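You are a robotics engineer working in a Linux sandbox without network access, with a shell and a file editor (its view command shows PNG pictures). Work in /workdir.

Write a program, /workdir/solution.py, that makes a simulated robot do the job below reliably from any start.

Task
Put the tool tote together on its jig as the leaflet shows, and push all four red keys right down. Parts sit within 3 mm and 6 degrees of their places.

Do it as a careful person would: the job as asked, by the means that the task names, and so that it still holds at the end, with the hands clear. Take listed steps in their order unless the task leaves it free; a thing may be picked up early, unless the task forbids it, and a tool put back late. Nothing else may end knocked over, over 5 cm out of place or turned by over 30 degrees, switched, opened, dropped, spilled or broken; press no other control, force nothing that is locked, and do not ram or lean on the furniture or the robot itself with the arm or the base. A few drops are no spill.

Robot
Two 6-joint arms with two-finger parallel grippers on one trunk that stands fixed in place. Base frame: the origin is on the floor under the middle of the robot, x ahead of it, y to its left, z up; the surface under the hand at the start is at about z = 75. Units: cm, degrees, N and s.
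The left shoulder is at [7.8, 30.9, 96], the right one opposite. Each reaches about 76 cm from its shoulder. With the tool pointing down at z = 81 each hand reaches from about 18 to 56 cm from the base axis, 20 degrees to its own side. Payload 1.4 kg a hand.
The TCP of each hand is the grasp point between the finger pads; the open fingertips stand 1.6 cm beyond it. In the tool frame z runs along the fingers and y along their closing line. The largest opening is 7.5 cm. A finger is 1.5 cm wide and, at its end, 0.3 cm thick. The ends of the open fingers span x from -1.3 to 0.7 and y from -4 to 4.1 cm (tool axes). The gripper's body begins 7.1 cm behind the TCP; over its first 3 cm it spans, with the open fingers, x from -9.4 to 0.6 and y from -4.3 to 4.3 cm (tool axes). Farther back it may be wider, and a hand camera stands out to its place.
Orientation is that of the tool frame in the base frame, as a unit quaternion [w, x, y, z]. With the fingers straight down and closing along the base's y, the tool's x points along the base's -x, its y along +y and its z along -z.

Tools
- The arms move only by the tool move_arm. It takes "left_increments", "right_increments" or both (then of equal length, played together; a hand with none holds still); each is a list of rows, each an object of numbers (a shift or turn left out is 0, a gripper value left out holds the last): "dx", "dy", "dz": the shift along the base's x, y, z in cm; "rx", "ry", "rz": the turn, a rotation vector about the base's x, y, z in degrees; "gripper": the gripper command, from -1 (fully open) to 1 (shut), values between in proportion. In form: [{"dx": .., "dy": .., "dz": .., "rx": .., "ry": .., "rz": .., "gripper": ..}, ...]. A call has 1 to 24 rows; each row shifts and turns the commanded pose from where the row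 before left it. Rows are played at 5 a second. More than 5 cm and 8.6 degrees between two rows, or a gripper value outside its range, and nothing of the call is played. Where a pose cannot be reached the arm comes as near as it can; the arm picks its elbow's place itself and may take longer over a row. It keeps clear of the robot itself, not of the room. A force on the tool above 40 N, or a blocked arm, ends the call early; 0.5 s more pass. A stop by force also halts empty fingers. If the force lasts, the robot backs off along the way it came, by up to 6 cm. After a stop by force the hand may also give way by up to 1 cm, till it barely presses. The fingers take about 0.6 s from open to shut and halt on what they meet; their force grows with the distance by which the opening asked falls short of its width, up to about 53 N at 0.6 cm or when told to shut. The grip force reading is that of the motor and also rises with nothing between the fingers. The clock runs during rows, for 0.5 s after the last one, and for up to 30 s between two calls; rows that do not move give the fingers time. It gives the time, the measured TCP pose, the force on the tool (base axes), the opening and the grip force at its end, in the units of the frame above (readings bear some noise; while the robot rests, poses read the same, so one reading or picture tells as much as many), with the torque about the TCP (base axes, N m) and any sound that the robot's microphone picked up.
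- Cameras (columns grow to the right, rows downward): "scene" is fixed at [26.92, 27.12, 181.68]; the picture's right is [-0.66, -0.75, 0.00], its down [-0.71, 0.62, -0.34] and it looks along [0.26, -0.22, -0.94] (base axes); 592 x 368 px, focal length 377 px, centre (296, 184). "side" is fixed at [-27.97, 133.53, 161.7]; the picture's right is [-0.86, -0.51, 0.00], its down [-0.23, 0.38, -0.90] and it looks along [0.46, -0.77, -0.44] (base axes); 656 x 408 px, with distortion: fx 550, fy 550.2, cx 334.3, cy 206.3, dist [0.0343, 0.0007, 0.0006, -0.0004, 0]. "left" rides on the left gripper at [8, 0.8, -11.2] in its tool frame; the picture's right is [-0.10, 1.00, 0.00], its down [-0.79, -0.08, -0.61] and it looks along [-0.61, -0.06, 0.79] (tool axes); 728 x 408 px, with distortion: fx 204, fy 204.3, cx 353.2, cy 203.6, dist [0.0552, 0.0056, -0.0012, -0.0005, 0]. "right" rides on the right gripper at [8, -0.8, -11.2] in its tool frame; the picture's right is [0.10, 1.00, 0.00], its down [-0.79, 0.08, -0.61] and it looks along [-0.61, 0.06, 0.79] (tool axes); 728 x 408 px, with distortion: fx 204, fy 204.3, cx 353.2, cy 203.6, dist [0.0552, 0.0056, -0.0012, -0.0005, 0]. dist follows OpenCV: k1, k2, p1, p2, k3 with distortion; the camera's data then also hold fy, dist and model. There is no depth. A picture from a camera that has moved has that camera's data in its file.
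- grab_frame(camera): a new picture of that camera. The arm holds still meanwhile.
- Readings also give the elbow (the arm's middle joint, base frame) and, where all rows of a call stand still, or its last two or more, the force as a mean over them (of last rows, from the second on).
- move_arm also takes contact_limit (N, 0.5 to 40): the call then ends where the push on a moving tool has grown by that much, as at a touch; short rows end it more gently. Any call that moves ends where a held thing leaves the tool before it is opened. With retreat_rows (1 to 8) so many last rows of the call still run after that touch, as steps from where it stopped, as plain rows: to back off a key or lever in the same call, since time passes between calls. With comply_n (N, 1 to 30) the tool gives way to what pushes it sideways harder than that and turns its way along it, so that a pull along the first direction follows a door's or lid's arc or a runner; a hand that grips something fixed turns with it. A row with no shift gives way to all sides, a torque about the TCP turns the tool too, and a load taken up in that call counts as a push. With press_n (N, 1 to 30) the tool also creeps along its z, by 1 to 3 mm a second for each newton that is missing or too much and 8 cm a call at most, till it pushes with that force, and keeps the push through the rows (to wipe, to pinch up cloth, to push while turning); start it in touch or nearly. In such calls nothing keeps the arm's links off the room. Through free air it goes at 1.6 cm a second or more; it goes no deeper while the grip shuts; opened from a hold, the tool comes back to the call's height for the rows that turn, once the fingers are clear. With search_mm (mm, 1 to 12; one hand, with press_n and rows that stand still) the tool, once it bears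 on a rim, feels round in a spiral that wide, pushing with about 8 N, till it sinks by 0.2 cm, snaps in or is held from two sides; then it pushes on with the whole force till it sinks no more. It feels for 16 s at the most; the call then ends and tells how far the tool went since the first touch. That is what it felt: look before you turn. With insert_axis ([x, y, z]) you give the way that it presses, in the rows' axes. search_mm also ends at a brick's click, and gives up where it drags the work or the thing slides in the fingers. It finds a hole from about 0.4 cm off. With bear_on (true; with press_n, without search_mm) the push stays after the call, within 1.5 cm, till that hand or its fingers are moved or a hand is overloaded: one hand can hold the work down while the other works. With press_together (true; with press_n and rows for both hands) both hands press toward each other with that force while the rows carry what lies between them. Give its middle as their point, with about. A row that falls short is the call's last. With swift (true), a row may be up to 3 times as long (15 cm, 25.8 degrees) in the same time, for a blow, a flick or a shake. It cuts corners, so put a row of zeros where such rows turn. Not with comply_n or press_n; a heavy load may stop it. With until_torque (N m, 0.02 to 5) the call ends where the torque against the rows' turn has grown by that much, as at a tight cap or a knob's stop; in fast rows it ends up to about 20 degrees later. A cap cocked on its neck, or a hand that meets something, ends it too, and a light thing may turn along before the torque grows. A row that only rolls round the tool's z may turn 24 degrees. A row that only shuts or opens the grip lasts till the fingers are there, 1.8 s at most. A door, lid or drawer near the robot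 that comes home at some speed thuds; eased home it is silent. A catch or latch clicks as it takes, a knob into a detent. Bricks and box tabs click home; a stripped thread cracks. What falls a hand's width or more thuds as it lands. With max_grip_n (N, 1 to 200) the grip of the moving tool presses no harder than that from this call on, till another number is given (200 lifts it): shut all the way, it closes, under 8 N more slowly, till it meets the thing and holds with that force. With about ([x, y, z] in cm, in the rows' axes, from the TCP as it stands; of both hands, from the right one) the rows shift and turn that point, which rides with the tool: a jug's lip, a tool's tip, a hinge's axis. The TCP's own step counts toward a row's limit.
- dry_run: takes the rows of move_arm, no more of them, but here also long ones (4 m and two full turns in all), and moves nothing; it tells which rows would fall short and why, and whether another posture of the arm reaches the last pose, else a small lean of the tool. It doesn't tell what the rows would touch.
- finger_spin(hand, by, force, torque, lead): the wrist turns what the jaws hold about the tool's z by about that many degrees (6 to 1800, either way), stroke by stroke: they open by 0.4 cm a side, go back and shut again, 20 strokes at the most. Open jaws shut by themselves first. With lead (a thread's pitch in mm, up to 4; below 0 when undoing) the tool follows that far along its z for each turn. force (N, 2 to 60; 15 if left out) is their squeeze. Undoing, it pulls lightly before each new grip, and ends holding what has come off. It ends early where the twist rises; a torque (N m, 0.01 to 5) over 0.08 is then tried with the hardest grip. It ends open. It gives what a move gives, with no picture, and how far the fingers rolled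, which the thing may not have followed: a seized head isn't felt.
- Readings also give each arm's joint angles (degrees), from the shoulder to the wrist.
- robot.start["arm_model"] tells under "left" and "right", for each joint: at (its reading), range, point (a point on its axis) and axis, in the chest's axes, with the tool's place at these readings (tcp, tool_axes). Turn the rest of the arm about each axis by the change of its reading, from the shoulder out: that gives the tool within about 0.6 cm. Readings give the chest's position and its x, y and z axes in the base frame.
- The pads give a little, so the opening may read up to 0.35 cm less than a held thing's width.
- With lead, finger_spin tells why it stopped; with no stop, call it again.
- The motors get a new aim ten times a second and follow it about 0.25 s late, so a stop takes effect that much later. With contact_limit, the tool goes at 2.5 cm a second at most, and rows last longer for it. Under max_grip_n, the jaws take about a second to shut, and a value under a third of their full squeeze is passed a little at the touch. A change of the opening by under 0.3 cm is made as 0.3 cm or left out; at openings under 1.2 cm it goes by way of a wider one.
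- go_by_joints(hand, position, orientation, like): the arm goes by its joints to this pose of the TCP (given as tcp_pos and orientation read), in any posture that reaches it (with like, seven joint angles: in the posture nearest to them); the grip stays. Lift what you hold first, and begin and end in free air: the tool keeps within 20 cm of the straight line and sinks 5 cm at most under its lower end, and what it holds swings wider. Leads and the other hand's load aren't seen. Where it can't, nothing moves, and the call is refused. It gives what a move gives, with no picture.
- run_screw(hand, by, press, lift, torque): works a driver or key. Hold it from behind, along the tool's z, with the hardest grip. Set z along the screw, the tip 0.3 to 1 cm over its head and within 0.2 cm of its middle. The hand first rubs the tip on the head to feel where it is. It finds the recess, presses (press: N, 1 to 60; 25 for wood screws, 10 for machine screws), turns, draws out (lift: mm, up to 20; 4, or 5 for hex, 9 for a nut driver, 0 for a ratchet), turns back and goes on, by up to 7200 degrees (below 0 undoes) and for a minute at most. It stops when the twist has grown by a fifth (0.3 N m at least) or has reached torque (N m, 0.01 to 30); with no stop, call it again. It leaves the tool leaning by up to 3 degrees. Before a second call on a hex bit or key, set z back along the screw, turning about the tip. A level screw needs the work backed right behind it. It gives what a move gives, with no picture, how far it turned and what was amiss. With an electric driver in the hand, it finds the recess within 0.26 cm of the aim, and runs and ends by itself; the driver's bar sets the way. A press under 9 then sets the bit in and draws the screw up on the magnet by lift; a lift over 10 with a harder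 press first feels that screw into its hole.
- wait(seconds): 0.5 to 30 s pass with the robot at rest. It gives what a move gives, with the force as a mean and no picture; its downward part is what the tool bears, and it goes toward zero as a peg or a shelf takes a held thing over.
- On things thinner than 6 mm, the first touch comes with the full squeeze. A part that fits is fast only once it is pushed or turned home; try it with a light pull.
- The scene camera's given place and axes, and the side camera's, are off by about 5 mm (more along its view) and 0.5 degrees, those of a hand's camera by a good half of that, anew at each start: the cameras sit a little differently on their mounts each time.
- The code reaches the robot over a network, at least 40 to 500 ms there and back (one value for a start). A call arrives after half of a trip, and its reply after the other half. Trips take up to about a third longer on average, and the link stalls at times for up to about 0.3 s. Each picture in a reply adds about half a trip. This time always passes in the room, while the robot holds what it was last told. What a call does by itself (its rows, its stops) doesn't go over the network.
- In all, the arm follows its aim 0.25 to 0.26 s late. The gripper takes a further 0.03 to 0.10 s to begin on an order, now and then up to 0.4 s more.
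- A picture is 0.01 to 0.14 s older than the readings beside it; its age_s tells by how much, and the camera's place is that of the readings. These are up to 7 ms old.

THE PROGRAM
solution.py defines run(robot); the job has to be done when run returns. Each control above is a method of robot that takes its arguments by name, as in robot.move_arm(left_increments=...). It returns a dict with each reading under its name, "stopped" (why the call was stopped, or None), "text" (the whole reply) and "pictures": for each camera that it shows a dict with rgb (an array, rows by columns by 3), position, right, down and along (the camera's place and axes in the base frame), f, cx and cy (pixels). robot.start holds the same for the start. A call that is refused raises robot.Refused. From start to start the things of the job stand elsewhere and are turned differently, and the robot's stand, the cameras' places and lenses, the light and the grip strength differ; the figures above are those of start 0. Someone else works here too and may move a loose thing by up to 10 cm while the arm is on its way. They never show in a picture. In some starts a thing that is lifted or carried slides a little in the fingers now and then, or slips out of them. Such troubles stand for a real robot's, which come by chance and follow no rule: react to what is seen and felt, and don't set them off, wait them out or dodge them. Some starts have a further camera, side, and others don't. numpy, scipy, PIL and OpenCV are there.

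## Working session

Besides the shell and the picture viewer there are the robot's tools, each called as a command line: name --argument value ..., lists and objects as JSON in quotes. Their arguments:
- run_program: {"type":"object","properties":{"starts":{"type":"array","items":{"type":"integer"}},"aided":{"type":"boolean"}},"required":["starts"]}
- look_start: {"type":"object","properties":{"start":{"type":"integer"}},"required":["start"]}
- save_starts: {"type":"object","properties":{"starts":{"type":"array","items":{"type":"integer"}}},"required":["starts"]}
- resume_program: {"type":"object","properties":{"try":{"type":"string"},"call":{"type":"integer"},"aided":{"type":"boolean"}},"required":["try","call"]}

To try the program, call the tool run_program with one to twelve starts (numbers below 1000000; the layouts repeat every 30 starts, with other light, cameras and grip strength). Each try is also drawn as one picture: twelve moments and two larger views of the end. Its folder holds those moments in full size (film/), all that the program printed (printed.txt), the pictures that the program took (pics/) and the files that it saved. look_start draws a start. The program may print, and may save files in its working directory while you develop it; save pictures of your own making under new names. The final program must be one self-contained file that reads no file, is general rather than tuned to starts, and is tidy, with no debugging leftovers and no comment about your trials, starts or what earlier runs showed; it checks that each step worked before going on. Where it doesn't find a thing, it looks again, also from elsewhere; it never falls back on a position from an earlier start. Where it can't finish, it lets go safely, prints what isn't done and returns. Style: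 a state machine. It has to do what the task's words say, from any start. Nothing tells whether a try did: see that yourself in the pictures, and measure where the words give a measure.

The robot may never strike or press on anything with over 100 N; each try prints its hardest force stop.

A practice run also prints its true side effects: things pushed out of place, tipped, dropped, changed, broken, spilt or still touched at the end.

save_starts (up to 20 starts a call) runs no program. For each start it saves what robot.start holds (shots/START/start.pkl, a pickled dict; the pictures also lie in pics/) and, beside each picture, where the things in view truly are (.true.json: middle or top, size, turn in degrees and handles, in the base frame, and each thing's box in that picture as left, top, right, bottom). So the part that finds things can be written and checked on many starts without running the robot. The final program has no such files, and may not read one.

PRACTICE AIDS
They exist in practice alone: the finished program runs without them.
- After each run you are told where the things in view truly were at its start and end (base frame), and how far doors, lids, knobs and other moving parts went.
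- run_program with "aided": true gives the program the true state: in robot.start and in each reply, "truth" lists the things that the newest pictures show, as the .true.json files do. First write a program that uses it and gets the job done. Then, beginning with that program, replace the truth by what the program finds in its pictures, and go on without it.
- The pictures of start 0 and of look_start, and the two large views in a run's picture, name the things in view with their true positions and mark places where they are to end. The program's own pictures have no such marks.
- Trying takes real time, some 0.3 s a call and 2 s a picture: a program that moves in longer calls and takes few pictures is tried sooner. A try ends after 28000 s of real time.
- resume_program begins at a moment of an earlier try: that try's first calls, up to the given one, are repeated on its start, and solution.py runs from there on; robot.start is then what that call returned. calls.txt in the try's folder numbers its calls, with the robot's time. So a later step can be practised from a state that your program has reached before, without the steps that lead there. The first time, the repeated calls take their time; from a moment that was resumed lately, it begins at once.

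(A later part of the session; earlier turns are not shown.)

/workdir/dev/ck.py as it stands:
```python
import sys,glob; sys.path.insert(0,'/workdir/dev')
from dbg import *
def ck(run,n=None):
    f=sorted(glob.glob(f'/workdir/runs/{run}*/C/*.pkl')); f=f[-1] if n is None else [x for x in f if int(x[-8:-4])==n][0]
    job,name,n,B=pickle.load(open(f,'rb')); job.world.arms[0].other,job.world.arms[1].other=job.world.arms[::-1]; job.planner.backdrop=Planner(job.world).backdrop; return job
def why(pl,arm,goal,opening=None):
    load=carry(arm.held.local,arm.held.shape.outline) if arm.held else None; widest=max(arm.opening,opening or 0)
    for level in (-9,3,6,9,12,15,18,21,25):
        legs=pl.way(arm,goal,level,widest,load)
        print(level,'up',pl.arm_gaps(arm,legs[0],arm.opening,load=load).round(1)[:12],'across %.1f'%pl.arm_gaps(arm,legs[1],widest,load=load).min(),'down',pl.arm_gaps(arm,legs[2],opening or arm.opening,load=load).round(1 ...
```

```bash
cd /workdir && ls && cat src/80_job*
```

```text
dev
final_v1.py
l.sh
pics
r.sh
runs
shots
solution.py
src
src_bak10
src_bak11
src_bak9
start0
v

# ---------------------------------------------------------------- the job

# Setbacks that are borne for one part.
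PATIENCE = 10
TOLERANCE = 0.3
SEARCH_SPOTS = np.array([(-5, 28), (-15, 28), (-13, 14), (-3, 41), (-15, 42), (8, 41), (7, 25), (0, 17), (-14, 0),
                         (0, 0), (10, 8), (10, -10), (-12, -16), (2, -20), (-12, -34), (4, -36)])


def kit():
    """The bottom, the parts that stand in the jig's holders, and the loose ones."""
    end, side, divider, key = end_shape(), side_shape(), divider_shape(), key_shape()
    return [Body("bottom", bottom_shape(), SAME),
            Body("end", end, shift(5, 22.2, 0)), Body("end", end, shift(5, -22.2, 0) @ HALF_TURN),
            Body("side", side, shift(0, -30, 0)), Body("side", side, shift(0, -36, 0) @ HALF_TURN),
            Body("divider", divider, shift(5, 29, 0)), Body("divider", divider, shift(5, 34.5, 0)),
            Body("handle", handle_shape()), *(Body("key", key) for _ in range(4))]


class Job:
    """The state machine: each state is a method that returns the next one."""

    def __init__(self, robot):
        self.robot = robot
        self.world = World([Body(name, shape, shift(*place, 0)) for name, shape, place in jig_shapes()], kit())
        first = 6 * len(self.world.parts)
        left, right = Arm(robot, "left", SAME, first), Arm(robot, "right", SAME, first + len(Arm.DOUBT))
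        self.world.arms, left.other, right.other = [left, right], right, left
        self.hands = Handling(self.world)
        self.planner = self.hands.planner
        self.slots = leaflet()
        self.slot = self.slots[0]
        self.slot.part, self.world.parts[0].slot = self.world.parts[0], self.slot
        self.place, self.inspected, self.views = None, None, []

    @property
    def arm(self):
        return self.world.arms[self.slot.sign < 0]

    @property
    def carrier(self):
        return next((arm for arm in self.world.arms if arm.held), None)

    def nearest_arm(self, spot):
        return self.world.arms[int(spot[1] < -5)]

    def step(self, state):
        try:
            return state()
        except Exception as trouble:
            print(f"{self.slot.label}, {state.__name__}: {trouble}")
            self.slot.setbacks += 1
            if state == self.finish:
                return None
            if state == self.give_up:
                return self.finish
            if self.slot.setbacks > PATIENCE:
                return self.give_up
            return state if state in (self.find_jig, self.survey) else self.recover

    # -------- finding things

    def find_jig(self):
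        for arm in self.world.arms:
            arm.sweep(np.linspace(arm.angles, arm.parked(), 5))
        cameras = [name for name in ("scene", "side") if name in self.robot.start["pictures"]]
        camera = cameras[self.slot.setbacks % len(cameras)]
        base, match = self.world.find_jig(View(self.robot.grab_frame(camera=camera)["pictures"][camera]))
        if match < 0.3:
            raise Setback("the jig is not to be seen")
        for arm in self.world.arms:
            arm.base = base
            arm.refresh()
        for part in self.world.parts[:7]:
            self.world.loosen([part], spread((0.15, 0.06, 0.01), (0.3, 0.1, 0.4)))
        return self.survey

    def survey(self):
        """Looks the board over, which also tells how each arm differs from its readings."""
        left, right = self.world.arms
        for arm, place, heading, lean in ((right, (-9, -26, 19), 0, 10), (right, (-9, -12, 18), 20, 15),
                                          (left, (-9, 15, 19), -15, 12), (left, (-9, 35, 19), 0, 10)):
            self.hands.go(arm, tool_at(place, heading, lean))
            self.world.look(arm, fingers=True)
        self.hands.observe(left)
        for place, heading, lean in (((-4, 26, 19), -50, 14), ((-7, 19, 18), 0, 10)):
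            self.hands.go(left, tool_at(place, heading, lean))
            self.hands.observe(left)
        return self.next_slot

    def next_slot(self):
        empty = [slot for slot in self.slots if slot.part is None]
        if not empty:
            return self.check_tote
        self.slot = empty[0]
        return self.fetch if all(part.known for part in self.world.parts) else self.search

    def search(self):
        """Looks for lost parts all over the board, beginning where they were last."""
        last = next(part for part in self.world.parts if not part.known).pose[:2, 3]
        toward = (Z, Z - 0.4 * X, Z + 0.4 * Y, Z - 0.4 * Y)[self.slot.setbacks % 4]
        for spot in sorted(SEARCH_SPOTS, key=lambda spot: np.linalg.norm(spot - last) * last.any()):
            spots = np.array([(*spot, 1)]) + 4 * np.array([X, Y, -X, -Y, 0 * Z])
            self.hands.look_at(self.nearest_arm(spot), spots, toward, 22)
            if all(part.known for part in self.world.parts):
                break
        return self.fetch

    # -------- fetching a part

    def holds_for(self, slot, stage=0):
        """The holds with which the arm gets best along the way in, from one of its stages on."""
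        arm, way = self.world.arms[slot.sign < 0], shift(slot.offsets[stage:]) @ slot.nominal
        merits = [self.planner.merit(arm, way @ hold, 0.0, self.world.parts) for hold in slot.holds]
        return [hold for hold, merit in zip(slot.holds, merits) if merit > min(max(merits), 0.7) - 0.25]

    def fetch(self):
        slot, arm = self.slot, self.arm
        parts = [part for part in self.world.parts if part.name == slot.kind and part.known and not part.slot]
        if not parts:
            raise Setback(f"no {slot.kind} is to be seen")
        if any(map(slot.has_taken, parts)):
            return self.regrip
        obstacles = self.planner.obstacles(slot, parts[0].shape)
        if obstacles:
            later = next(other for other in self.slots if other.kind == obstacles[0].name and other.part is None)
            plans = [self.planner.relay(obstacles[0], self.world.arms[later.sign < 0], self.holds_for(later))]
        else:
            plans = self.planner.plan(parts, arm, self.holds_for(slot))
        if not any(plans):
            part = (obstacles or parts)[slot.setbacks % len(obstacles or parts)]
            self.hands.inspect(self.nearest_arm(part.pose[:3, 3]), part)
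            raise Setback(f"no way to take the {(obstacles or parts)[0].name}")
        grasp, self.place = max(plans, key=lambda plan: plan[0].merit + 0.3 * (plan[0].part is self.inspected))
        if grasp.part is not self.inspected and (slot.setbacks or grasp.part.name in ("key", "handle")):
            self.hands.inspect(grasp.arm, grasp.part)
            self.inspected = grasp.part
            return self.fetch
        self.inspected = None
        self.hands.take(grasp)
        self.hands.lift(grasp.arm)
        return self.carry_over if self.place is None else self.relay

    def relay(self):
        arm = self.carrier
        part = self.hands.set_down(arm, self.place)
        arm.slide(arm.pose @ shift(-2 * Z), 0.6)
        self.planner.withdraw(arm)
        self.slot.relays += 1
        self.hands.inspect(self.arm, part)
        self.inspected = part
        if self.slot.relays > PATIENCE:
            raise Setback("the part keeps lying badly")
        return self.fetch

    def shift_hold(self):
        """Stands a panel on the board, and moves the loosened fingers along it to a proper hold."""
        arm = self.carrier
        part = self.hands.set_down(arm, self.place)
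        grasp = next(iter(self.planner.grasps(arm, part, self.holds_for(self.slot))), None)
        if grasp is None:
            raise Setback(f"no way to take the {part.name} again")
        self.world.relabel(part, grasp.turn)
        self.hands.seize(arm, part, grasp.hold)
        self.hands.lift(arm)
        self.place = None
        return self.carry_over

    def regrip(self):
        """Takes hold again of a part that is partly in."""
        slot = self.slot
        part = next(part for part in self.world.parts if part.name == slot.kind and not part.slot and slot.has_taken(part))
        holds = self.holds_for(slot, -1)
        if slot.kind == "handle":
            holds = [hold for hold in HANDLE_END_HOLDS if self.planner.merit(self.arm, slot.goal @ hold, 3.0, [part]) > 0.5]
        grasp = next((grasp for grasp in self.planner.grasps(self.arm, part, holds) if np.allclose(grasp.turn, SAME)), None)
        if grasp is None:
            raise Setback(f"no way to take the {part.name} again")
        self.hands.take(grasp)
        self.place = None
        return self.fitting()

    def carry_over(self):
        self.hands.go(self.arm, self.slot.way[0] @ inverse(self.arm.held.local))
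        return self.fitting()

    # -------- fitting it

    def fitting(self):
        by_its_end = self.slot.kind == "handle" and inverse(self.arm.held.local)[0, 3] > 11
        return self.push_handle if by_its_end else getattr(self, "fit_" + self.slot.kind)

    def post_observer(self, spots, toward, distance, way=None):
        tools = (self.slot.way if way is None else way) @ inverse(self.arm.held.local)
        self.hands.post_observer(self.arm, tools, spots, toward, distance)
        self.hands.watch(self.arm)

    def line_up(self, offset, shifts, turns, spot):
        """Brings the part to the mouth of its slot, unless it is in already."""
        if not self.slot.has_taken(self.arm.held):
            self.hands.bring(self.arm, shift(offset) @ self.slot.goal, shifts, turns, spot)

    def drive(self, depths, spot, stride, wiggle, aside=(0, 0, 0)):
        """Slides the part in, and checks at each depth short of its place that it has got there."""
        hands, arm, slot = self.hands, self.arm, self.slot
        for depth in depths:
            for attempt in range(2):
                most = 3 + slot.has_taken(arm.held) * min(3 * attempt + slot.setbacks, 6)
                hands.insert(arm, slot, aside, spot, depth, stride, most, wiggle)
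                hands.watch(arm)
                if slot.astray(arm.held) > 1:
                    raise Setback(f"the {slot.kind} has missed the way in")
                if hands.offset(arm, slot.goal, spot)[:3] @ slot.inward < depth + 0.15 + 0.3 * attempt:
                    break
            else:
                raise Setback(f"the {slot.kind} does not go in")

    def fit_end(self):
        s, mortise = self.slot.sign, (0, 0, 3.1)
        self.post_observer([(x, 15.2 * s, z) for x in (-4, 0, 4) for z in (4, 9)], (-0.4, -s, 0.7), 20)
        self.line_up((0, 5.6 * s, 0.4), 0.15, 1, mortise)
        self.line_up((0, 5.3 * s, 0.06), (0.08, 0.15, 0.06), 0.7, mortise)
        self.drive((FITS["end"].entry, 2.0, 0.05), mortise, 0.7, sway(0.2 * X, 0.15 * Z), 0.05 * Z)
        return self.release

    def fit_key(self):
        """Once it is in, the key also serves to draw its end of the tote square on the jig."""
        s, level, tip, wiggle = self.slot.sign, self.slot.nominal[2, 3], (0, 0, -2.6), sway(0.15 * X, 0.15 * Y)
        self.post_observer([(-0.6, y * s, level + z) for y in (11.7, 12.7) for z in (0.7, 2, 3.4)], (-1, 0.25 * s, 0.5), 17)
        self.line_up((0, 0.15 * s, 3.2), (0.1, 0.1, 0.15), 1.2, tip)
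        self.drive([FITS["key"].entry], tip, 0.7, wiggle)
        self.hands.insert(self.arm, self.slot, 0 * Z, tip, 0.1, 0.7, 4, wiggle)
        self.hands.watch(self.arm)
        if self.slot.short_by(self.arm.held) < 0.5:
            self.hands.bring(self.arm, shift(self.slot.short_by(self.arm.held) * Z) @ self.slot.nominal, (0.16, 0.13, 0.5), 5)
        return self.release

    def fit_side(self):
        """The side is lowered askew into the open top of one groove, and pushed against that groove's floor.

        That leaves room to swing it into the other one."""
        hands, arm, slot, middle = self.hands, self.arm, self.slot, (0, 0, 0)
        s, wiggle = np.sign(slot.nominal[0, 3]), sway(0.1 * X, 0.15 * Y)
        self.post_observer([(5 * s, y, z) for y in (-10, 9.9) for z in (12.5, 15)], (-1, 0.15, 0.7), 20)
        for y in -s * np.array([0.25, 0.35, 0.18, 0.45]):
            stands_out = max(-s * hands.offset(arm, slot.goal, (x, 0, 0))[0] for x in (-10, 10))
            if slot.has_taken(arm.held) and (stands_out < 0.3 or slot.short_by(arm.held) < 6):
                break
            askew = shift(0.75 * s, 0, 0) @ slot.goal @ spin("z", -3.2 * DEG)
            hands.bring(arm, shift(0, -y, 8.7) @ askew, (0.12, 0.1, 0.25), 0.6)
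            way = [arm.held.pose, shift(0, -y, 7.15) @ askew, shift(0, y, 7.1) @ askew,
                   shift(-0.2 * s, y, 7.1) @ slot.goal, shift(-0.2 * s, y / 2, 6.5) @ slot.goal]
            for start, end in zip(way, way[1:]):
                hands.stroke(arm, start, end, middle, 0 * Z)
        self.drive([5.9], middle, 0.6, wiggle, -0.15 * s * X)
        self.drive((3, 0.12 + self.planner.least_depth(arm, slot)), middle, 0.8, wiggle)
        return self.release

    def fit_divider(self):
        y, middle = self.slot.nominal[1, 3], (0, 0, 0)
        self.post_observer([(x, y, z) for x in (-4.6, 4.6) for z in (9, 11)], (-1, -0.3, 1), 18)
        self.line_up((0, 0, 5.4), (0.08, 0.05, 0.15), 0.5, middle)
        self.drive([FITS["divider"].entry], middle, 0.4, sway(0.1 * X, 0.2 * Y))
        self.drive([0.1 + self.planner.least_depth(self.arm, self.slot)], middle, 0.6, sway(0.1 * X, 0.2 * Y))
        return self.release

    def fit_handle(self):
        """Feeds the handle through the left end, as far as a hold at its middle allows."""
        tip, wiggle = (-15, 0, 0), sway(0.2 * X, 0.2 * Z)
        self.post_observer([(x, y, HANDLE_Z + z) for x, z in ((-1.2, 0), (0, 0.9)) for y in (12, 14, 17)], (-1, 0.3, 0.5), 20)
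        self.line_up((0, 27, 0), (0.1, 0.2, 0.1), 0.7, tip)
        self.drive([FITS["handle"].entry], tip, 0.7, wiggle)
        self.drive((18, 13.2 - inverse(self.arm.held.local @ inverse(CONTACT))[0, 3]), tip, 1.5, wiggle)
        self.hands.let_go(self.arm)
        self.hands.review(self.arm)
        return self.regrip

    def push_handle(self):
        tip, wiggle = (-15, 0, 0), rock((0, END_Y, HANDLE_Z), 0.9 * DEG * X, 0.9 * DEG * Z)
        self.post_observer([(x, y, HANDLE_Z + z) for x, z in ((-1.2, 0), (0, 0.9)) for y in (-9.9, -8, -5)],
                           (-1, 0.3, 0.7), 18, shift(np.outer((12, 0), Y)) @ self.slot.goal)
        if self.slot.short_by(self.arm.held) > 3.7:
            self.drive([5.9], tip, 1.5, wiggle)
            self.hands.bring(self.arm, shift(0, 5.6, 0) @ self.slot.goal, (0.12, 0.3, 0.12), 1.5, tip)
        self.drive((3.5, 0.35), tip, 0.7, wiggle)
        self.hands.bring(self.arm, self.slot.goal, (0.4, 0.08, 0.4), 2)
        return self.release

    def release(self):
        """Lets go; a side or a divider then sinks the rest of its way by itself."""
        slot, part = self.slot, self.arm.held
        short = 0 if slot.kind in ("side", "divider") else max(slot.short_by(part) - 0.1, 0)
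        rest = shift(-short * slot.inward) @ slot.goal
        self.hands.let_go(self.arm)
        self.world.assume(part, rest, FITS[slot.kind].slack, shift(rest[:3, 3]))
        part.slot, slot.part = slot, part
        self.views = self.hands.review(self.arm)
        return self.seat_key if part.name == "key" else self.check_fit

    def seat_key(self):
        """Pushes the key right down with the shut fingertips."""
        hands, arm, key, s = self.hands, self.arm, self.slot.part, self.slot.sign
        if not self.slot.has_taken(key):
            return self.check_fit
        corner, top = np.array([-0.4, 0, 1.5]), carry(key.pose, np.array([(0, 0, 2.6)]))[0]
        tools = [tool_at(top + (0, (1.15 * np.cos(lean * DEG) - 0.6) * s, 0), -90 * s, lean, 180) @ shift(-corner)
                 for lean in (8, 15, 22, 30, 40)]
        tool = max(tools, key=lambda tool: min(arm.room(arm.angles_for(shift(0, 0, 1.5) @ tool)), 2))
        arm.grip(0)
        hands.go(arm, shift(0, 0.3 * s, 2.2) @ tool)
        hands.observe(arm)
        arm.settle(shift(0, 0, 0.5) @ tool, 0.08, 1, corner)
        hands.observe(arm)
        hands.press(arm, tool, corner, -Z, min(12 + 6 * self.slot.setbacks, 30) * np.array([0, 0.2, 0.4, 0.7, 1, 1, 1, 0.6, 0.3, 0]))
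        self.world.loosen([key], spread((0.02, 0.02, 0.3), 0.5))
        self.views += hands.review(arm)
        return self.check_fit

    # -------- checking and making good

    def check_fit(self):
        """The part that was let go must show in its place; if it does not, it is looked at from closer by."""
        slot, part = self.slot, self.slot.part
        for toward in (Z - X, Z - X + slot.sign * Y, None):
            if slot.is_met() and any(view.shares.get(part, 0) > 0.42 - 0.03 * slot.setbacks for view in self.views):
                part.guide = None
                return self.next_slot
            if toward is not None:
                self.world.loosen([part], spread(0.15, 1))
                self.views = [self.hands.look_at(self.arm, top_of(part), toward, 14 + 0.3 * np.ptp(top_of(part), axis=0).max())]
        slot.part = part.slot = None
        raise Setback(f"the {slot.label} is not in its place")

    def check_tote(self):
        for part in self.world.parts:
            self.world.loosen([part], spread(0.05, 0.5))
        for arm in self.world.arms:
            spots = np.array(list(itertools.product((-5, 5), np.array([0, 13]) * arm.sign, (6, 15))))
            self.hands.look_at(arm, spots, Z - X + arm.sign * Y, 24)
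        raised = [slot for slot in self.slots if slot.kind == "key" and not slot.is_met() and slot.setbacks < 2]
        if not raised:
            return self.finish
        self.slot = raised[0]
        self.slot.part.slot = self.slot.part = None
        raise Setback("it has come up")

    def recover(self):
        """Goes on from what the hands hold and the cameras show."""
        hands, slot, arm = self.hands, self.slot, self.carrier
        if arm is None or hands.has_lost(arm):
            for arm in self.world.arms:
                if carry(arm.pose, hand_points(arm.opening))[:, 2].min() < 16:
                    hands.review(arm)
            if slot.part is None or not slot.hosts:
                return self.next_slot
            return self.seat_key if slot.kind == "key" and slot.setbacks < 4 else self.check_fit
        arm.ease_off()
        if hands.observer is None and not slot.has_taken(arm.held):
            hands.post_observer(arm, arm.pose[None], top_of(arm.held), broadside(arm.held, arm.other), 22)
        hands.watch(arm)
        if self.place is None and slot.has_taken(arm.held):
            return self.fitting()
        if self.place is None and slot.setbacks % 4 < 3 and self.holds_well(arm):
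            return self.fitting() if slot.is_near(arm.held) else self.carry_over
        if slot.is_near(arm.held):
            hands.move(arm, shift(min(slot.short_by(arm.held) - FITS[slot.kind].entry - 2, 0) * slot.inward) @ arm.held.pose)
        self.place = self.resting_place(arm)
        return self.relay if KINDS[arm.held.name].lifts else self.shift_hold

    def holds_well(self, arm):
        """Whether the part still sits in the fingers about as it was taken."""
        pads = inverse(arm.held.local) @ CONTACT
        return any(np.abs(apart(pads, hold @ CONTACT) / spread(1.8, 15)).max() < 1 for hold in self.slot.holds)

    def resting_place(self, arm):
        """Where to put a part down as it is held; a little over the board if the fingers stand out below it."""
        part, planner = arm.held, self.planner
        handy = planner.handy_places(part, self.arm, self.holds_for(self.slot)) if part.name == self.slot.kind else []
        tilts, heights = ((0, 48, -48), (0, 0.5, 1.2)) if KINDS[part.name].lifts else ((0,), (0,))
        for height, place in itertools.product(heights, [*handy, *planner.free_places(part, arm.sign)]):
            goal = planner.setting_down(arm, part, inverse(part.local), place, tilts, height)
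            if goal is not None:
                return goal
        raise Setback(f"no place to put the {part.name} down")

    def give_up(self):
        arm = self.carrier
        if arm and not self.hands.has_lost(arm) and not self.slot.has_taken(arm.held):
            self.hands.set_down(arm, self.resting_place(arm))
        return self.finish

    def finish(self):
        if self.carrier:
            self.hands.let_go(self.carrier)
        undone = [slot.label for slot in self.slots[1:] if slot.part is None or not slot.is_met(TOLERANCE)]
        print("Not done: " + ", ".join(undone) if undone else "The tote is together, with all four keys down.")
        for arm in 2 * self.world.arms:
            self.hands.park(arm)
        return None


def run(robot):
    job = Job(robot)
    state = job.find_jig
    while state:
        state = job.step(state)
```

```bash
cd /workdir && cat dev/fin.py && cat r.sh && cat dev/ed.py && cat dev/build.py && wc -l src/*
```

```text
import os; os.environ['OMP_NUM_THREADS']='1'
import sys; sys.path.insert(0,'dev')
from ck import *
import dbg,re,tote as T
def finals(pattern):
    for d in sorted(sum((glob.glob(f'runs/{r}*') for r in pattern),[])):
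        if not os.path.exists(d+'/log.txt'): continue
        log=open(d+'/log.txt').read()
        if '== check_tote' not in log: continue
        tail=log[log.rindex('== check_tote')-8:]
        n0=int(re.search(r'\[(\d+)\] == check_tote',tail)[1]); looks=[int(x) for x in re.findall(r'^\[(\d+)\] look',tail,re.M)]
        yield d,n0,looks
def measure(d,n0,looks,prior):
    job,name,n,B=pickle.load(open(f'{d}/C/{n0:04d}.pkl','rb')); w=job.world; w.arms[0].other,w.arms[1].other=w.arms[::-1]
    prior(job)
    for n in looks:
        L=pickle.load(open(f'{d}/L/{n:04d}.pkl','rb')); pic=L['pic']; pic['rgb']=cv2.imdecode(pic['png'],1)
        class Rb:
            def grab_frame(s,camera): return dict(pictures={camera:pic})
        for a,st in zip(w.arms,L['pre'][1][-2:]):
            for k in ('angles','side','travelled','opening'): setattr(a,k,st[k])
            a.robot=Rb(); a.refresh()
        w.look([a for a in w.arms if a.name==L['arm']][0])
    out=[]
    for s in job.slots:
        if s.kind in ('key','handle'):
            c=centre_of(s.part)[:3,3]; ts=np.array([t['centre'] for t in L['truth'] if NAMES.get(t['name'])==s.kind])-B
            t=ts[np.linalg.norm(ts-c,axis=1).argmin()]
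            out.append(np.r_[(c-s.nominal[:3,3])[:2],(t-s.nominal[:3,3])[:2]] if np.linalg.norm(t-c)<1 else np.full(4,np.nan))
    return np.array(out)
def old(job):
    for part in job.world.parts: job.world.loosen([part],spread(0.05,0.5))
def new(job,a=0.15,b=1.0,c=0.1):
    w=job.world; S=job.slots
    w.loosen(w.parts,spread((0.06,a,0),(0,0,0.5)),SAME)
    top=[s.part for s in S[-3:]]
    w.loosen(top,spread((0.02,a,0),0))
    for s in S[1:3]: w.loosen([s.part],spread((0,0.05,0),(b,0,0)),shift(0,s.sign*END_Y,3))
    for part in w.parts: w.loosen([part],spread((0.03,c,0.05),0.5))
if __name__=='__main__':
    F=list(finals(['055','058','064','065']))
    for name,prior in (('old',old),('new',new)):
        R=np.array([measure(*f,prior) for f in F]); E=R[...,:2]-R[...,2:]
        print(name,'mean',np.nanmean(E,0).ravel(),'\n   rms',np.sqrt(np.nanmean(E**2,0)).ravel(),'\n   max',np.nanmax(np.abs(E),0).ravel())
        if name=='new':
            for f,r in zip(F,R): print(f[0][5:],'est',np.hypot(*r[:,:2].T),'true',np.hypot(*r[:,2:].T),'handle y %.2f %.2f'%tuple(r[2,[1,3]]))
#!/bin/bash
# r.sh RUN CALL 'stop expression'  -> writes the dev stub
cd /workdir; python dev/build.py
R=None; [ "$1" != "-" ] && R="('$1',$2)"
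cat > solution.py <<F
import os; os.environ['OMP_NUM_THREADS']='1'; os.environ['OPENBLAS_NUM_THREADS']='1'
import sys; sys.path.insert(0,'/workdir/dev')
from dbg import *
def run(robot):
    drive(robot,$R,lambda j,s:${3:-False})
F
python -c "
import sys; sys.path.insert(0,'dev')
import dbg"
def sub(f,a,b,n=1):
    f='/workdir/src/'+[x for x in sorted(__import__('os').listdir('/workdir/src')) if x.startswith(f)][0] if f[0].isdigit() else f
    s=open(f).read(); assert a in s,(f,a); open(f,'w').write(s.replace(a,b) if n==0 else s.replace(a,b,n))
def cut(f,start,end,new):
    f='/workdir/src/'+[x for x in sorted(__import__('os').listdir('/workdir/src')) if x.startswith(f)][0] if f[0].isdigit() else f
    s=open(f).read(); i=s.index(start); e=s.index(end,i+1) if end else len(s); open(f,'w').write(s[:i]+new+s[e:])
import glob
open('/workdir/dev/tote.py','w').write('\n\n\n'.join(open(f).read().strip('\n') for f in sorted(glob.glob('/workdir/src/*.py')))+'\n')
   202 src/10_geometry.py
   130 src/20_shapes.py
   163 src/30_view.py
   251 src/40_arm.py
   179 src/45_leaflet.py
   284 src/50_world.py
   145 src/55_finder.py
   289 src/60_plan.py
   269 src/70_skills.py
   407 src/80_job.py
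  2319 total
```

```bash
cd /workdir && cat src/45_leaflet.py src/70_skills.py
```

```text
# ---------------------------------------------------------------- what the leaflet asks for

CONTACT = shift(0.15, 0, 1.0)
SAME, HALF_TURN, QUARTER_TURN = np.eye(4), spin("z", np.pi), spin("z", np.pi / 2)
OVERTURN = spin("x", np.pi)


def centre_of(part):
    return part.pose @ shift((part.shape.low + part.shape.high) / 2)


def hold_at(spot, heading, lean, roll=0):
    """The tool whose pads meet at a spot."""
    return tool_at(spot, heading, lean, roll) @ inverse(CONTACT)


def lying(height, axis="x", angle=0):
    return shift(0, 0, height) @ spin(axis, angle * DEG)


def holds_from_above(rest, spots, headings, leans=(0, 15, 30), skews=((0, 0),)):
    """Holds on a part that lies on the board, with the fingertips just clear of the board.

    A skew turns the fingers off the part's axes: about the vertical, and to the side."""
    return tuple(inverse(rest) @ shift(*spot, 0.2 + 0.6 * (np.cos(lean * DEG) + abs(np.sin(lean * DEG))) + 0.022 * abs(tilt))
                 @ spin("z", (heading + turn) * DEG) @ spin("x", tilt * DEG) @ hold_at((0, 0, 0), 0, lean)
                 for turn, tilt in skews for spot in spots for lean in leans for heading in headings)


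def gripped_axis(hold):
    return np.abs(hold[:3, 1]).argmax()


def squared(hold):
    """The hold once the pads have centred and squared the part between them."""
    pads, axis = hold @ CONTACT, gripped_axis(hold)
    turn = Rotation.align_vectors(np.eye(3)[axis] * np.sign(pads[axis, 1]), pads[:3, 1])[0].as_matrix()
    return pose(turn @ pads[:3, :3], pads[:3, 3] * (np.arange(3) != axis)) @ inverse(CONTACT)


class Kind(NamedTuple):
    """Weight, the turns that leave such a part the same, the ways in which it can lie on the board
    with the likeliest first, and holds that serve to move it about."""
    weight: float
    turns: tuple
    rests: tuple
    lifts: tuple = ()


KEY_FLAT, KEY_ON_EDGE = lying(0.7, "x", 90), lying(1.1, "y", 90)
ANY_LEAN = (0, 15, 30, 42, -12, -24)
TURNED = ((20, 0), (-20, 0))
SKEWED = ((0, 0), *TURNED, *itertools.product((0, 20, -20), (14, -14)))
# Across the head, from end to end and across the shank; askew for a key that lies close to something.
KEY_LIFTS = (holds_from_above(KEY_FLAT, [(0, -1.3)], (90, -90), ANY_LEAN)
             + holds_from_above(lying(0.4, "y", 90), [(1.3, 0)], (0, 180), ANY_LEAN)
             + holds_from_above(KEY_FLAT, [(0, 0)], (0, 180), ANY_LEAN)
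             + holds_from_above(KEY_ON_EDGE, [(0, 0)], (90, -90), ANY_LEAN)
             + holds_from_above(KEY_FLAT, [(0, -2.1), (0, 1.2)], (90, -90), ANY_LEAN, SKEWED)
             + holds_from_above(KEY_FLAT, [(0, 0)], (0, 180), ANY_LEAN, TURNED)
             + holds_from_above(lying(0.4, "y", 90), [(2.0, 0)], (0, 180), ANY_LEAN, SKEWED)
             + holds_from_above(lying(0.7, "y", 90), [(-1.2, 0)], (0, 180), ANY_LEAN, SKEWED))
KINDS = dict(
    end=Kind(1.2, (SAME,), (lying(0.7, "x", 90), lying(0.7, "x", -90), SAME)),
    side=Kind(0.5, (SAME,), (lying(0.5, "x", 90), lying(0.5, "x", -90), SAME)),
    divider=Kind(0.2, (SAME, HALF_TURN), (lying(0.4, "x", 90), SAME)),
    handle=Kind(0.6, (SAME, HALF_TURN, OVERTURN, OVERTURN @ HALF_TURN), (lying(0.8), lying(1.1, "x", 90)),
                holds_from_above(lying(0.8), [(0, 0), (-4, 0), (-8, 0)], (0, 180))
                + holds_from_above(lying(0.4, "x", 90), [(0, 0), (-4, 0)], (0, 180))),
    key=Kind(0.05, (SAME, HALF_TURN), (KEY_FLAT, KEY_ON_EDGE), KEY_LIFTS))

HANDLE_END_HOLDS = [inverse(QUARTER_TURN) @ hold_at((0, 13.8, 0.1), -90, lean) for lean in (35, 28, 42, 20, 13)]


class Fit(NamedTuple):
    """How far short of its place a part is once its hosts guide it, how far it can then be off its line,
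    and how loosely it sits in the end."""
    entry: float
    play: float
    slack: np.ndarray


FITS = dict(end=Fit(4.2, 0.7, spread((0.05, 0.15, 0.01), (0.4, 0.1, 1.0))),
            key=Fit(1.8, 0.6, spread((0.04, 0.08, 0.3), (1.5, 0.5, 1.0))),
            side=Fit(7.3, 0.38, spread((0.06, 0.1, 0.12), (0.5, 0.8, 0.3))),
            divider=Fit(4.2, 0.45, spread((0.08, 0.08, 0.12), (0.8, 0.5, 0.8))),
            handle=Fit(24.5, 1.0, spread((0.06, 0.2, 0.04), (0.2, 1.0, 0.3))))


class Slot:
    """The place of one part in the tote: which hand fits it, by what way and with which holds,
    and the spots of the parts already there that take it."""

    def __init__(self, label, kind, sign, goal, way, tools, hosts):
        self.label, self.kind, self.sign, self.nominal, self.hosts = label, kind, sign, goal, hosts
        self.offsets = np.array(way, float)
        self.holds = [inverse(goal) @ tool for tool in tools]
        self.part, self.setbacks, self.relays = None, 0, 0

    @property
    def goal(self):
        """Where the part belongs, given where its hosts truly are."""
        spots = np.array([spot for _, spot in self.hosts], float)
        moves = np.array([carry(host.part.pose @ inverse(host.nominal), spot[None])[0] - spot
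                          for (host, _), spot in zip(self.hosts, spots)])
        span = spots[-1] - spots[0]
        turn = np.cross(span, moves[-1] - moves[0]) / (span @ span + 1e-9)
        step = np.r_[moves.mean(0) * (1, 1, self.kind in ("key", "handle")), turn * (self.kind == "handle", 0, 1)]
        return shift(spots.mean(0)) @ twist(step) @ shift(-spots.mean(0)) @ self.nominal

    @property
    def way(self):
        return shift(self.offsets) @ self.goal

    @property
    def inward(self):
        return -np.sign(self.offsets[-2]) * np.eye(3)[np.abs(self.offsets[-2]).argmax()]

    def short_by(self, part):
        """How far a part still has to slide in."""
        return (self.goal - part.pose)[:3, 3] @ self.inward

    def astray(self, part):
        """Above 1 if a part is farther off the line into its place than it could be in there."""
        offset = apart(self.goal, part.pose)
        return max(np.abs(offset[:3] * (self.inward == 0)).max() / FITS[self.kind].play, np.linalg.norm(offset[3:]) / (12 * DEG))

    def is_near(self, part):
        return self.astray(part) < 4 and -1 < self.short_by(part) < FITS[self.kind].entry + 5

    def has_taken(self, part):
        return self.astray(part) < 1 and -1 < self.short_by(part) < FITS[self.kind].entry + 0.25

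    def seats(self, part):
        """Where else on its way in a part that was left there may have come to rest."""
        depths = np.unique(np.maximum(self.short_by(part) + np.array([-99, -1.2, -0.6, 0, 0.6, 1.2]), 0))
        return shift(np.outer(-depths, self.inward)) @ self.goal

    def is_met(self, short=0.22):
        """Whether the part sits in its place, or at most so much short of it."""
        offset = apart(self.goal @ inverse(self.part.pose) @ centre_of(self.part), centre_of(self.part))
        return offset[:3] @ self.inward < short and np.linalg.norm(offset[:3]) < 0.6 and np.linalg.norm(offset[3:]) < 6 * DEG


def leaflet():
    """The slots in the order of the leaflet; sign is 1 for the left hand and -1 for the right."""
    names = {1: "left", -1: "right"}
    bottom = Slot("bottom", "bottom", 1, SAME, [], [], [])

    def end(s):
        return Slot(f"{names[s]} end", "end", s, shift(0, s * END_Y, 0) @ (SAME if s > 0 else HALF_TURN),
                    [(0, 5.6 * s, 2.4), (0, 5.4 * s, 0), (0, 0, 0)],
                    [hold_at((-0.8, s * END_Y, 9), 0, lean) for lean in (35, 45, 25)], [(bottom, (0, 14 * s, 3))])

    def key(s, host, level):
        return Slot(f"{names[s]} key of the {host.label}", "key", s, shift(0, s * KEY_Y, level - KEY_NECK),
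                    [(0, 0.4 * s, 4.2), (0, 0, 0)],
                    [hold_at((0, s * (KEY_Y + 0.3), level + 1.3), -90 * s, lean, 180) for lean in (45, 40, 50)],
                    [(host, (0, s * KEY_Y, level))])

    def side(name, s, y, grips):
        return Slot(f"{name} side", "side", -1, shift(s * SIDE_X, 0, FLOOR) @ spin("z", -s * np.pi / 2),
                    [(0, 0, 9), (0, 0, 4.6), (0, 0, 0)], [hold_at((s * SIDE_X, y, FLOOR + z), 90, lean) for z, lean in grips],
                    [(host, (s * SIDE_X, 10.5 * host.sign, 10)) for host in ends])

    def divider(s):
        return Slot(f"{names[s]} divider", "divider", 1, shift(0, s * DIVIDER_Y, FLOOR), [(0, 0, 6), (0, 0, 0)],
                    [hold_at((x, s * DIVIDER_Y, FLOOR + z), 0, lean)
                     for x, z, lean in ((0, 3.6, 40), (0, 3.6, 48), (-1.2, 3.9, 55), (-2, 4.0, 55), (-1.6, 4.1, 62))],
                    [(host, (0.98 * host.nominal[0, 3], s * DIVIDER_Y, 8.8)) for host in sides])

    ends = [end(1), end(-1)]
    sides = [side("far", 1, 0, ((3.7, 60), (3.7, 58), (4.2, 66))), side("near", -1, -1, ((3.7, 32), (3.7, 40), (3.7, 50)))]
    handle = Slot("handle", "handle", 1, shift(0, 0, HANDLE_Z) @ QUARTER_TURN, [(0, 28.6, 0), (0, 12, 0)],
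                  [hold_at((0, 2.4, HANDLE_Z + 0.2), -90, lean) for lean in (30, 22, 38, 15)],
                  [(host, (0, END_Y * host.sign, HANDLE_Z)) for host in ends])
    return [bottom, *ends, key(1, bottom, FLOOR), key(-1, bottom, FLOOR), *sides, divider(-1), divider(1),
            handle, key(1, handle, HANDLE_Z + 0.8), key(-1, handle, HANDLE_Z + 0.8)]

# ---------------------------------------------------------------- looking, taking and putting down

SEIZED = spread((0.05, 0.04, 0.05), (0.5, 0.5, 0.7))
SLIP = spread((0.06, 0.01, 0.06), (0.2, 0.8, 0.3))
NUDGED = spread((0.25, 0.25, 0.03), (0.7, 0.7, 4))
JOSTLED = spread((0.02, 0.02, 0.005), (0.15, 0.05, 0.1))
SHOVED = spread((0.02, 0.03, 0), (0, 0, 0.15))


def top_of(part):
    """Points spread over the upper half of a part."""
    spots = carry(part.pose, np.array(list(itertools.product(*np.linspace(part.shape.low, part.shape.high, 3).T))))
    return spots[spots[:, 2] > spots[:, 2].mean() + 0.2]


def upright_at(part):
    return shift(centre_of(part)[:3, 3])


def broadside(part, arm):
    """The way from a part to where an arm's camera would see one of its gripped faces, from the front and above."""
    face = part.holder.pose[:3, 1]
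    return face * np.sign(face @ (arm.pose - part.pose)[:3, 3]) + 0.6 * (Z - X)


def sway(*shifts):
    """Two small shifts to wiggle a part by."""
    return np.c_[np.array(shifts), np.zeros((2, 3))]


def rock(pivot, *turns):
    """Two small turns about a point to wiggle a part by."""
    return np.c_[np.cross(pivot, turns), np.array(turns)]


class Handling:
    """Single actions of the hands, each checked by the cameras."""

    def __init__(self, world):
        self.world, self.planner, self.observer = world, Planner(world), None

    def park(self, arm):
        """Takes an arm out of the way, and returns whether it got there."""
        with contextlib.suppress(Setback):
            if np.abs(arm.angles - arm.parked()).max() > 5 * DEG:
                self.planner.travel(arm, arm.place(arm.parked()))
            return True
        return False

    def go(self, arm, goal, opening=None):
        """Travels with one arm, once the other is out of the way."""
        self.observer = None
        if not self.park(arm.other):
            self.park(arm)
            self.park(arm.other)
        self.planner.travel(arm, goal, opening)

    def post_observer(self, arm, tools, spots, toward, distance):
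        """Brings the idle hand to where its camera sees the other one at work."""
        observer = arm.other
        tool = self.planner.vantage(observer, np.array(spots, float), np.array(toward), distance, tools)
        self.observer = None
        for _ in range(2):
            if tool is not None and self.observer is None:
                with contextlib.suppress(Setback):
                    self.planner.travel(observer, tool, OPEN)
                    self.observer = observer

    def find(self, arm, view, part, near=None):
        """Looks for a part in a picture, and keeps the pose whose silhouette and edges agree best."""
        world, part.known, part.guide = self.world, False, None
        before, outcomes = world.save(), []
        for place, merit in Finder(world, arm, view, part).candidates(near):
            world.assume(part, place, np.minimum(unrest(world, part, place), spread(0.4, 10)), place)
            world.absorb(arm, view)
            if view.shares.get(part, merit - 0.2) > 0.35:
                outcomes.append((merit + 0.7 * view.shares.get(part, 0), world.save(), view.shares))
            world.restore(before)
        if outcomes:
            _, best, view.shares = max(outcomes, key=lambda outcome: outcome[0])
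            world.restore(best)
        view.pose = arm.camera
        return part.known

    def observe(self, arm, fingers=False):
        """Looks, forgets loose parts that are gone from their places, and finds lost ones."""
        view = self.world.look(arm, fingers)
        if view.fit < POOR_FIT:
            return view
        for part in self.world.parts[1:]:
            if part.known and not part.holder and part.guide and view.shares.get(part, 1) < 0.6:
                self.world.recapture(arm, view, part, spread(0.08 + 0.2 * np.abs(part.guide.inward), 2),
                                     upright_at(part), part.guide.seats(part))
            if part.known and not part.holder and not part.slot and np.linalg.norm(part.pose[:3, 3] - view.pose[:3, 3]) < 35:
                part.known = not self.world.is_gone(arm, view, part)
        for kind in KINDS:
            lost = [part for part in self.world.parts if part.name == kind and not part.known]
            while lost and self.find(arm, view, lost[0]):
                lost.pop(0)
        return view

    def look_at(self, arm, spots, toward, distance):
        tool = self.planner.vantage(arm, spots, toward, distance)
        if tool is not None:
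            self.go(arm, tool, OPEN)
        return self.observe(arm)

    def review(self, arm):
        """Draws an empty hand back, and looks at what it has left behind."""
        with contextlib.suppress(Setback):
            self.planner.withdraw(arm)
        return [self.observe(eye) for eye in (arm, self.observer) if eye]

    def inspect(self, arm, part):
        """Looks closely at a loose part from above and works out anew how it lies, until all of it is in view."""
        face = part.pose[:3, 1] * (1, 1, 0) * (not KINDS[part.name].lifts)
        for aside in (0 * Z, -0.4 * X, 0.4 * Y):
            middle, spots = centre_of(part)[:3, 3], top_of(part)
            toward = Z + aside + face * np.sign(face @ (arm.base[:3, 3] + 30 * arm.sign * Y - middle))
            tool = self.planner.vantage(arm, spots, toward, 15 + 0.25 * np.ptp(spots, axis=0).max())
            if tool is None:
                continue
            self.go(arm, tool, OPEN)
            part.known = False
            view = self.world.look(arm)
            if not self.find(arm, view, part, middle):
                part.known = True
                if self.world.is_gone(arm, view, part):
                    part.known = False
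                    raise Setback(f"the {part.name} is no longer where it was")
            elif self.planner.shown(arm, top_of(part), arm.pose[None], 6).all() and view.shares.get(part, 0) > 0.6:
                return

    def confirm(self, arm, part):
        """Makes sure that a part still is where the hand is going."""
        before = part.pose
        self.world.loosen([part], 0.1 * NUDGED, upright_at(part))
        view = self.observe(arm)
        if not part.known or np.abs(apart(part.pose, before) / spread(1.0, 20)).max() > 1:
            raise Setback(f"the {part.name} is no longer where it was")
        return view

    def take(self, grasp):
        _, arm, part, turn, hold, opening = grasp
        self.world.relabel(part, turn)
        self.planner.failed.append(part.pose @ hold)
        self.go(arm, backed_off(part.pose @ hold, self.planner.approach(part, hold)), opening)
        self.confirm(arm, part)
        arm.settle(backed_off(part.pose @ hold, self.planner.approach(part, hold)), 0.2, 1.5, tries=2)
        self.seize(arm, part, hold)
        self.planner.failed.pop()

    def seize(self, arm, part, hold):
        """Moves the open fingers straight to a hold and shuts them."""
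        arm.slide(part.pose @ hold, 0.8)
        if np.linalg.norm(arm.miss(part.pose @ hold)[:3]) > 0.6:
            raise Setback(f"something keeps the fingers from the {part.name}")
        self.confirm(arm, part)
        arm.settle(part.pose @ hold, 0.1, 1.0, CONTACT[:3, 3], 3)
        opening = arm.opening
        arm.grip(0)
        if abs(arm.opening - gripped_width(part, hold) + 0.1) > 0.3:
            part.known = arm.opening > 0.3
            arm.grip(opening)
            self.world.loosen([part], NUDGED, upright_at(part))
            raise Setback(f"the fingers did not close on the {part.name}")
        self.world.assume(part, arm.pose @ inverse(squared(inverse(part.pose) @ arm.pose)), SEIZED, arm.pose @ CONTACT, arm)
        arm.held, arm.width = part, arm.opening

    def lift(self, arm):
        arm.held.last_rest, arm.held.guide = arm.held.pose, None
        arm.slide(shift(0, 0, 2.2) @ arm.pose, 0.6)
        self.watch(arm)

    def has_lost(self, arm):
        """Whether the part has slipped out of the fingers; unless a slot keeps it, it counts as lost near the hand."""
        part = arm.held
        if part and arm.opening < arm.width - 0.5:
            self.world.assume(part, part.pose, spread(0.2, 2))
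            arm.held, part.known = None, part.guide is not None and part.guide.has_taken(part)
        return part is not arm.held

    def watch(self, arm):
        """Measures how the part sits in the fingers."""
        part, before = arm.held, arm.held.local
        if self.has_lost(arm):
            raise Setback(f"the {part.name} slipped out of the fingers")
        tote = [fitted for fitted in self.world.parts if fitted.slot]
        self.world.loosen(tote, SHOVED)
        for fitted in tote:
            self.world.loosen([fitted], JOSTLED)
        self.world.loosen([part], SLIP * (1 if self.observer else 0.3), arm.pose @ CONTACT)
        eye = self.observer or arm
        view = self.observe(eye)
        share = view.shares.get(part, 1)
        if share < (0.65 if self.observer or part.name == "key" else 0.3 * (part.name == "end")):
            found = Finder(self.world, eye, view, part).candidates(centre_of(part)[:3, 3]) if share < 0.4 else []
            self.world.recapture(eye, view, part, KEY_SLID if part.name == "key" else SLID, arm.pose @ CONTACT,
                                 [place for place, _ in found])
        if self.observer:
            self.observe(arm)
        if np.abs(apart(inverse(part.local) @ CONTACT, inverse(before) @ CONTACT) / spread(1.5, 15)).max() > 1:
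            raise Setback(f"the {part.name} has slid in the fingers")

    def offset(self, arm, goal, spot=(0, 0, 0)):
        """What is left to go for a spot of the held part: shift and turn."""
        return apart(goal @ shift(spot), arm.held.pose @ shift(spot))

    def move(self, arm, goal, pace=0.8, touching=False):
        arm.slide(goal @ inverse(arm.held.local), pace, touching)

    def bring(self, arm, goal, shifts, turns=0.7, spot=(0, 0, 0)):
        """Brings the held part to a pose in free air, until the pictures show it there."""
        for _ in range(3):
            local = arm.held.local
            arm.settle(goal @ inverse(local), shifts, turns, carry(local, np.array([spot]))[0])
            self.watch(arm)
            if (np.abs(self.offset(arm, goal, spot)) < 1.3 * spread(shifts, turns)).all():
                return True
        return False

    def stroke(self, arm, start, end, spot, force, wiggle=None):
        """Moves the held part from one pose to another, while in touch, and wiggles a spot of it if asked."""
        count = 12 if wiggle is not None else rows_for([start, end], 0.25) + 1
        frames = between(start, end, np.minimum(np.arange(1, count + 1) / (count - 1), 1))
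        if wiggle is not None:
            phase = np.arange(1, count + 1) / count * 2 * np.pi
            steps = np.outer(np.sin(2 * phase), wiggle[0]) + np.outer(np.sin(3 * phase), wiggle[1])
            frames = twist(steps) @ frames
        path = arm.angles_for(frames @ inverse(arm.held.local))
        arm.follow(path, True, lead=arm.give(path, force, carry(arm.held.local, np.array([spot]))[0]))

    def insert(self, arm, slot, aside, spot, depth, stride, most, wiggle):
        """Slides the held part into a slot until a spot of it is within a depth of its place, or it sticks or strays.

        Where it sticks, the push grows up to the most and the part is wiggled; on the rim it is also led back to the line.
        """
        goal, way, arm.held.guide = shift(aside) @ slot.goal, slot.inward, slot
        force, left = 0.0, self.offset(arm, goal, spot)[:3] @ way
        while left > depth and force <= most and slot.astray(arm.held) < 1.3:
            step = min(left - depth + 0.15, stride)
            self.stroke(arm, shift(-left * way) @ goal, shift((step - left) * way) @ goal, spot, force * way,
                        wiggle * min(0.8 + 0.2 * force, 1.6) if force else None)
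            before, left = left, self.offset(arm, goal, spot)[:3] @ way
            force = max(force - 1.0, 0) if before - left > 0.4 * step else force + 1.0
            drift = self.offset(arm, shift(aside) @ slot.goal, spot)[:3] * (way == 0)
            goal = shift(np.clip(0.5 * drift, -0.12, 0.12)) @ goal if left > FITS[slot.kind].entry and force else shift(aside) @ slot.goal

    def let_go(self, arm, slack=1.2):
        part = arm.held
        arm.grip(arm.width + slack)
        self.world.assume(part, part.pose, spread(0.15, 2), upright_at(part))
        arm.held = None

    def set_down(self, arm, place):
        part, arm.held.guide = arm.held, None
        self.go(arm, shift(0, 0, 1.5) @ place @ inverse(part.local))
        self.watch(arm)
        self.bring(arm, shift(0, 0, 0.6) @ place, 0.25, 2)
        self.move(arm, shift(0, 0, -0.05) @ place, touching=True)
        self.let_go(arm, 0.8)
        return part

    def press(self, arm, tool, spot, direction, forces):
        """Pushes with the shut fingertips, from a pose in touch, with one force after the other."""
        angles = arm.angles_for(tool)
        leads = np.array([arm.give(angles, force * direction, spot) for force in forces])
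        arm.follow(np.tile(angles, (len(forces), 1)), True, lead=leads)
```

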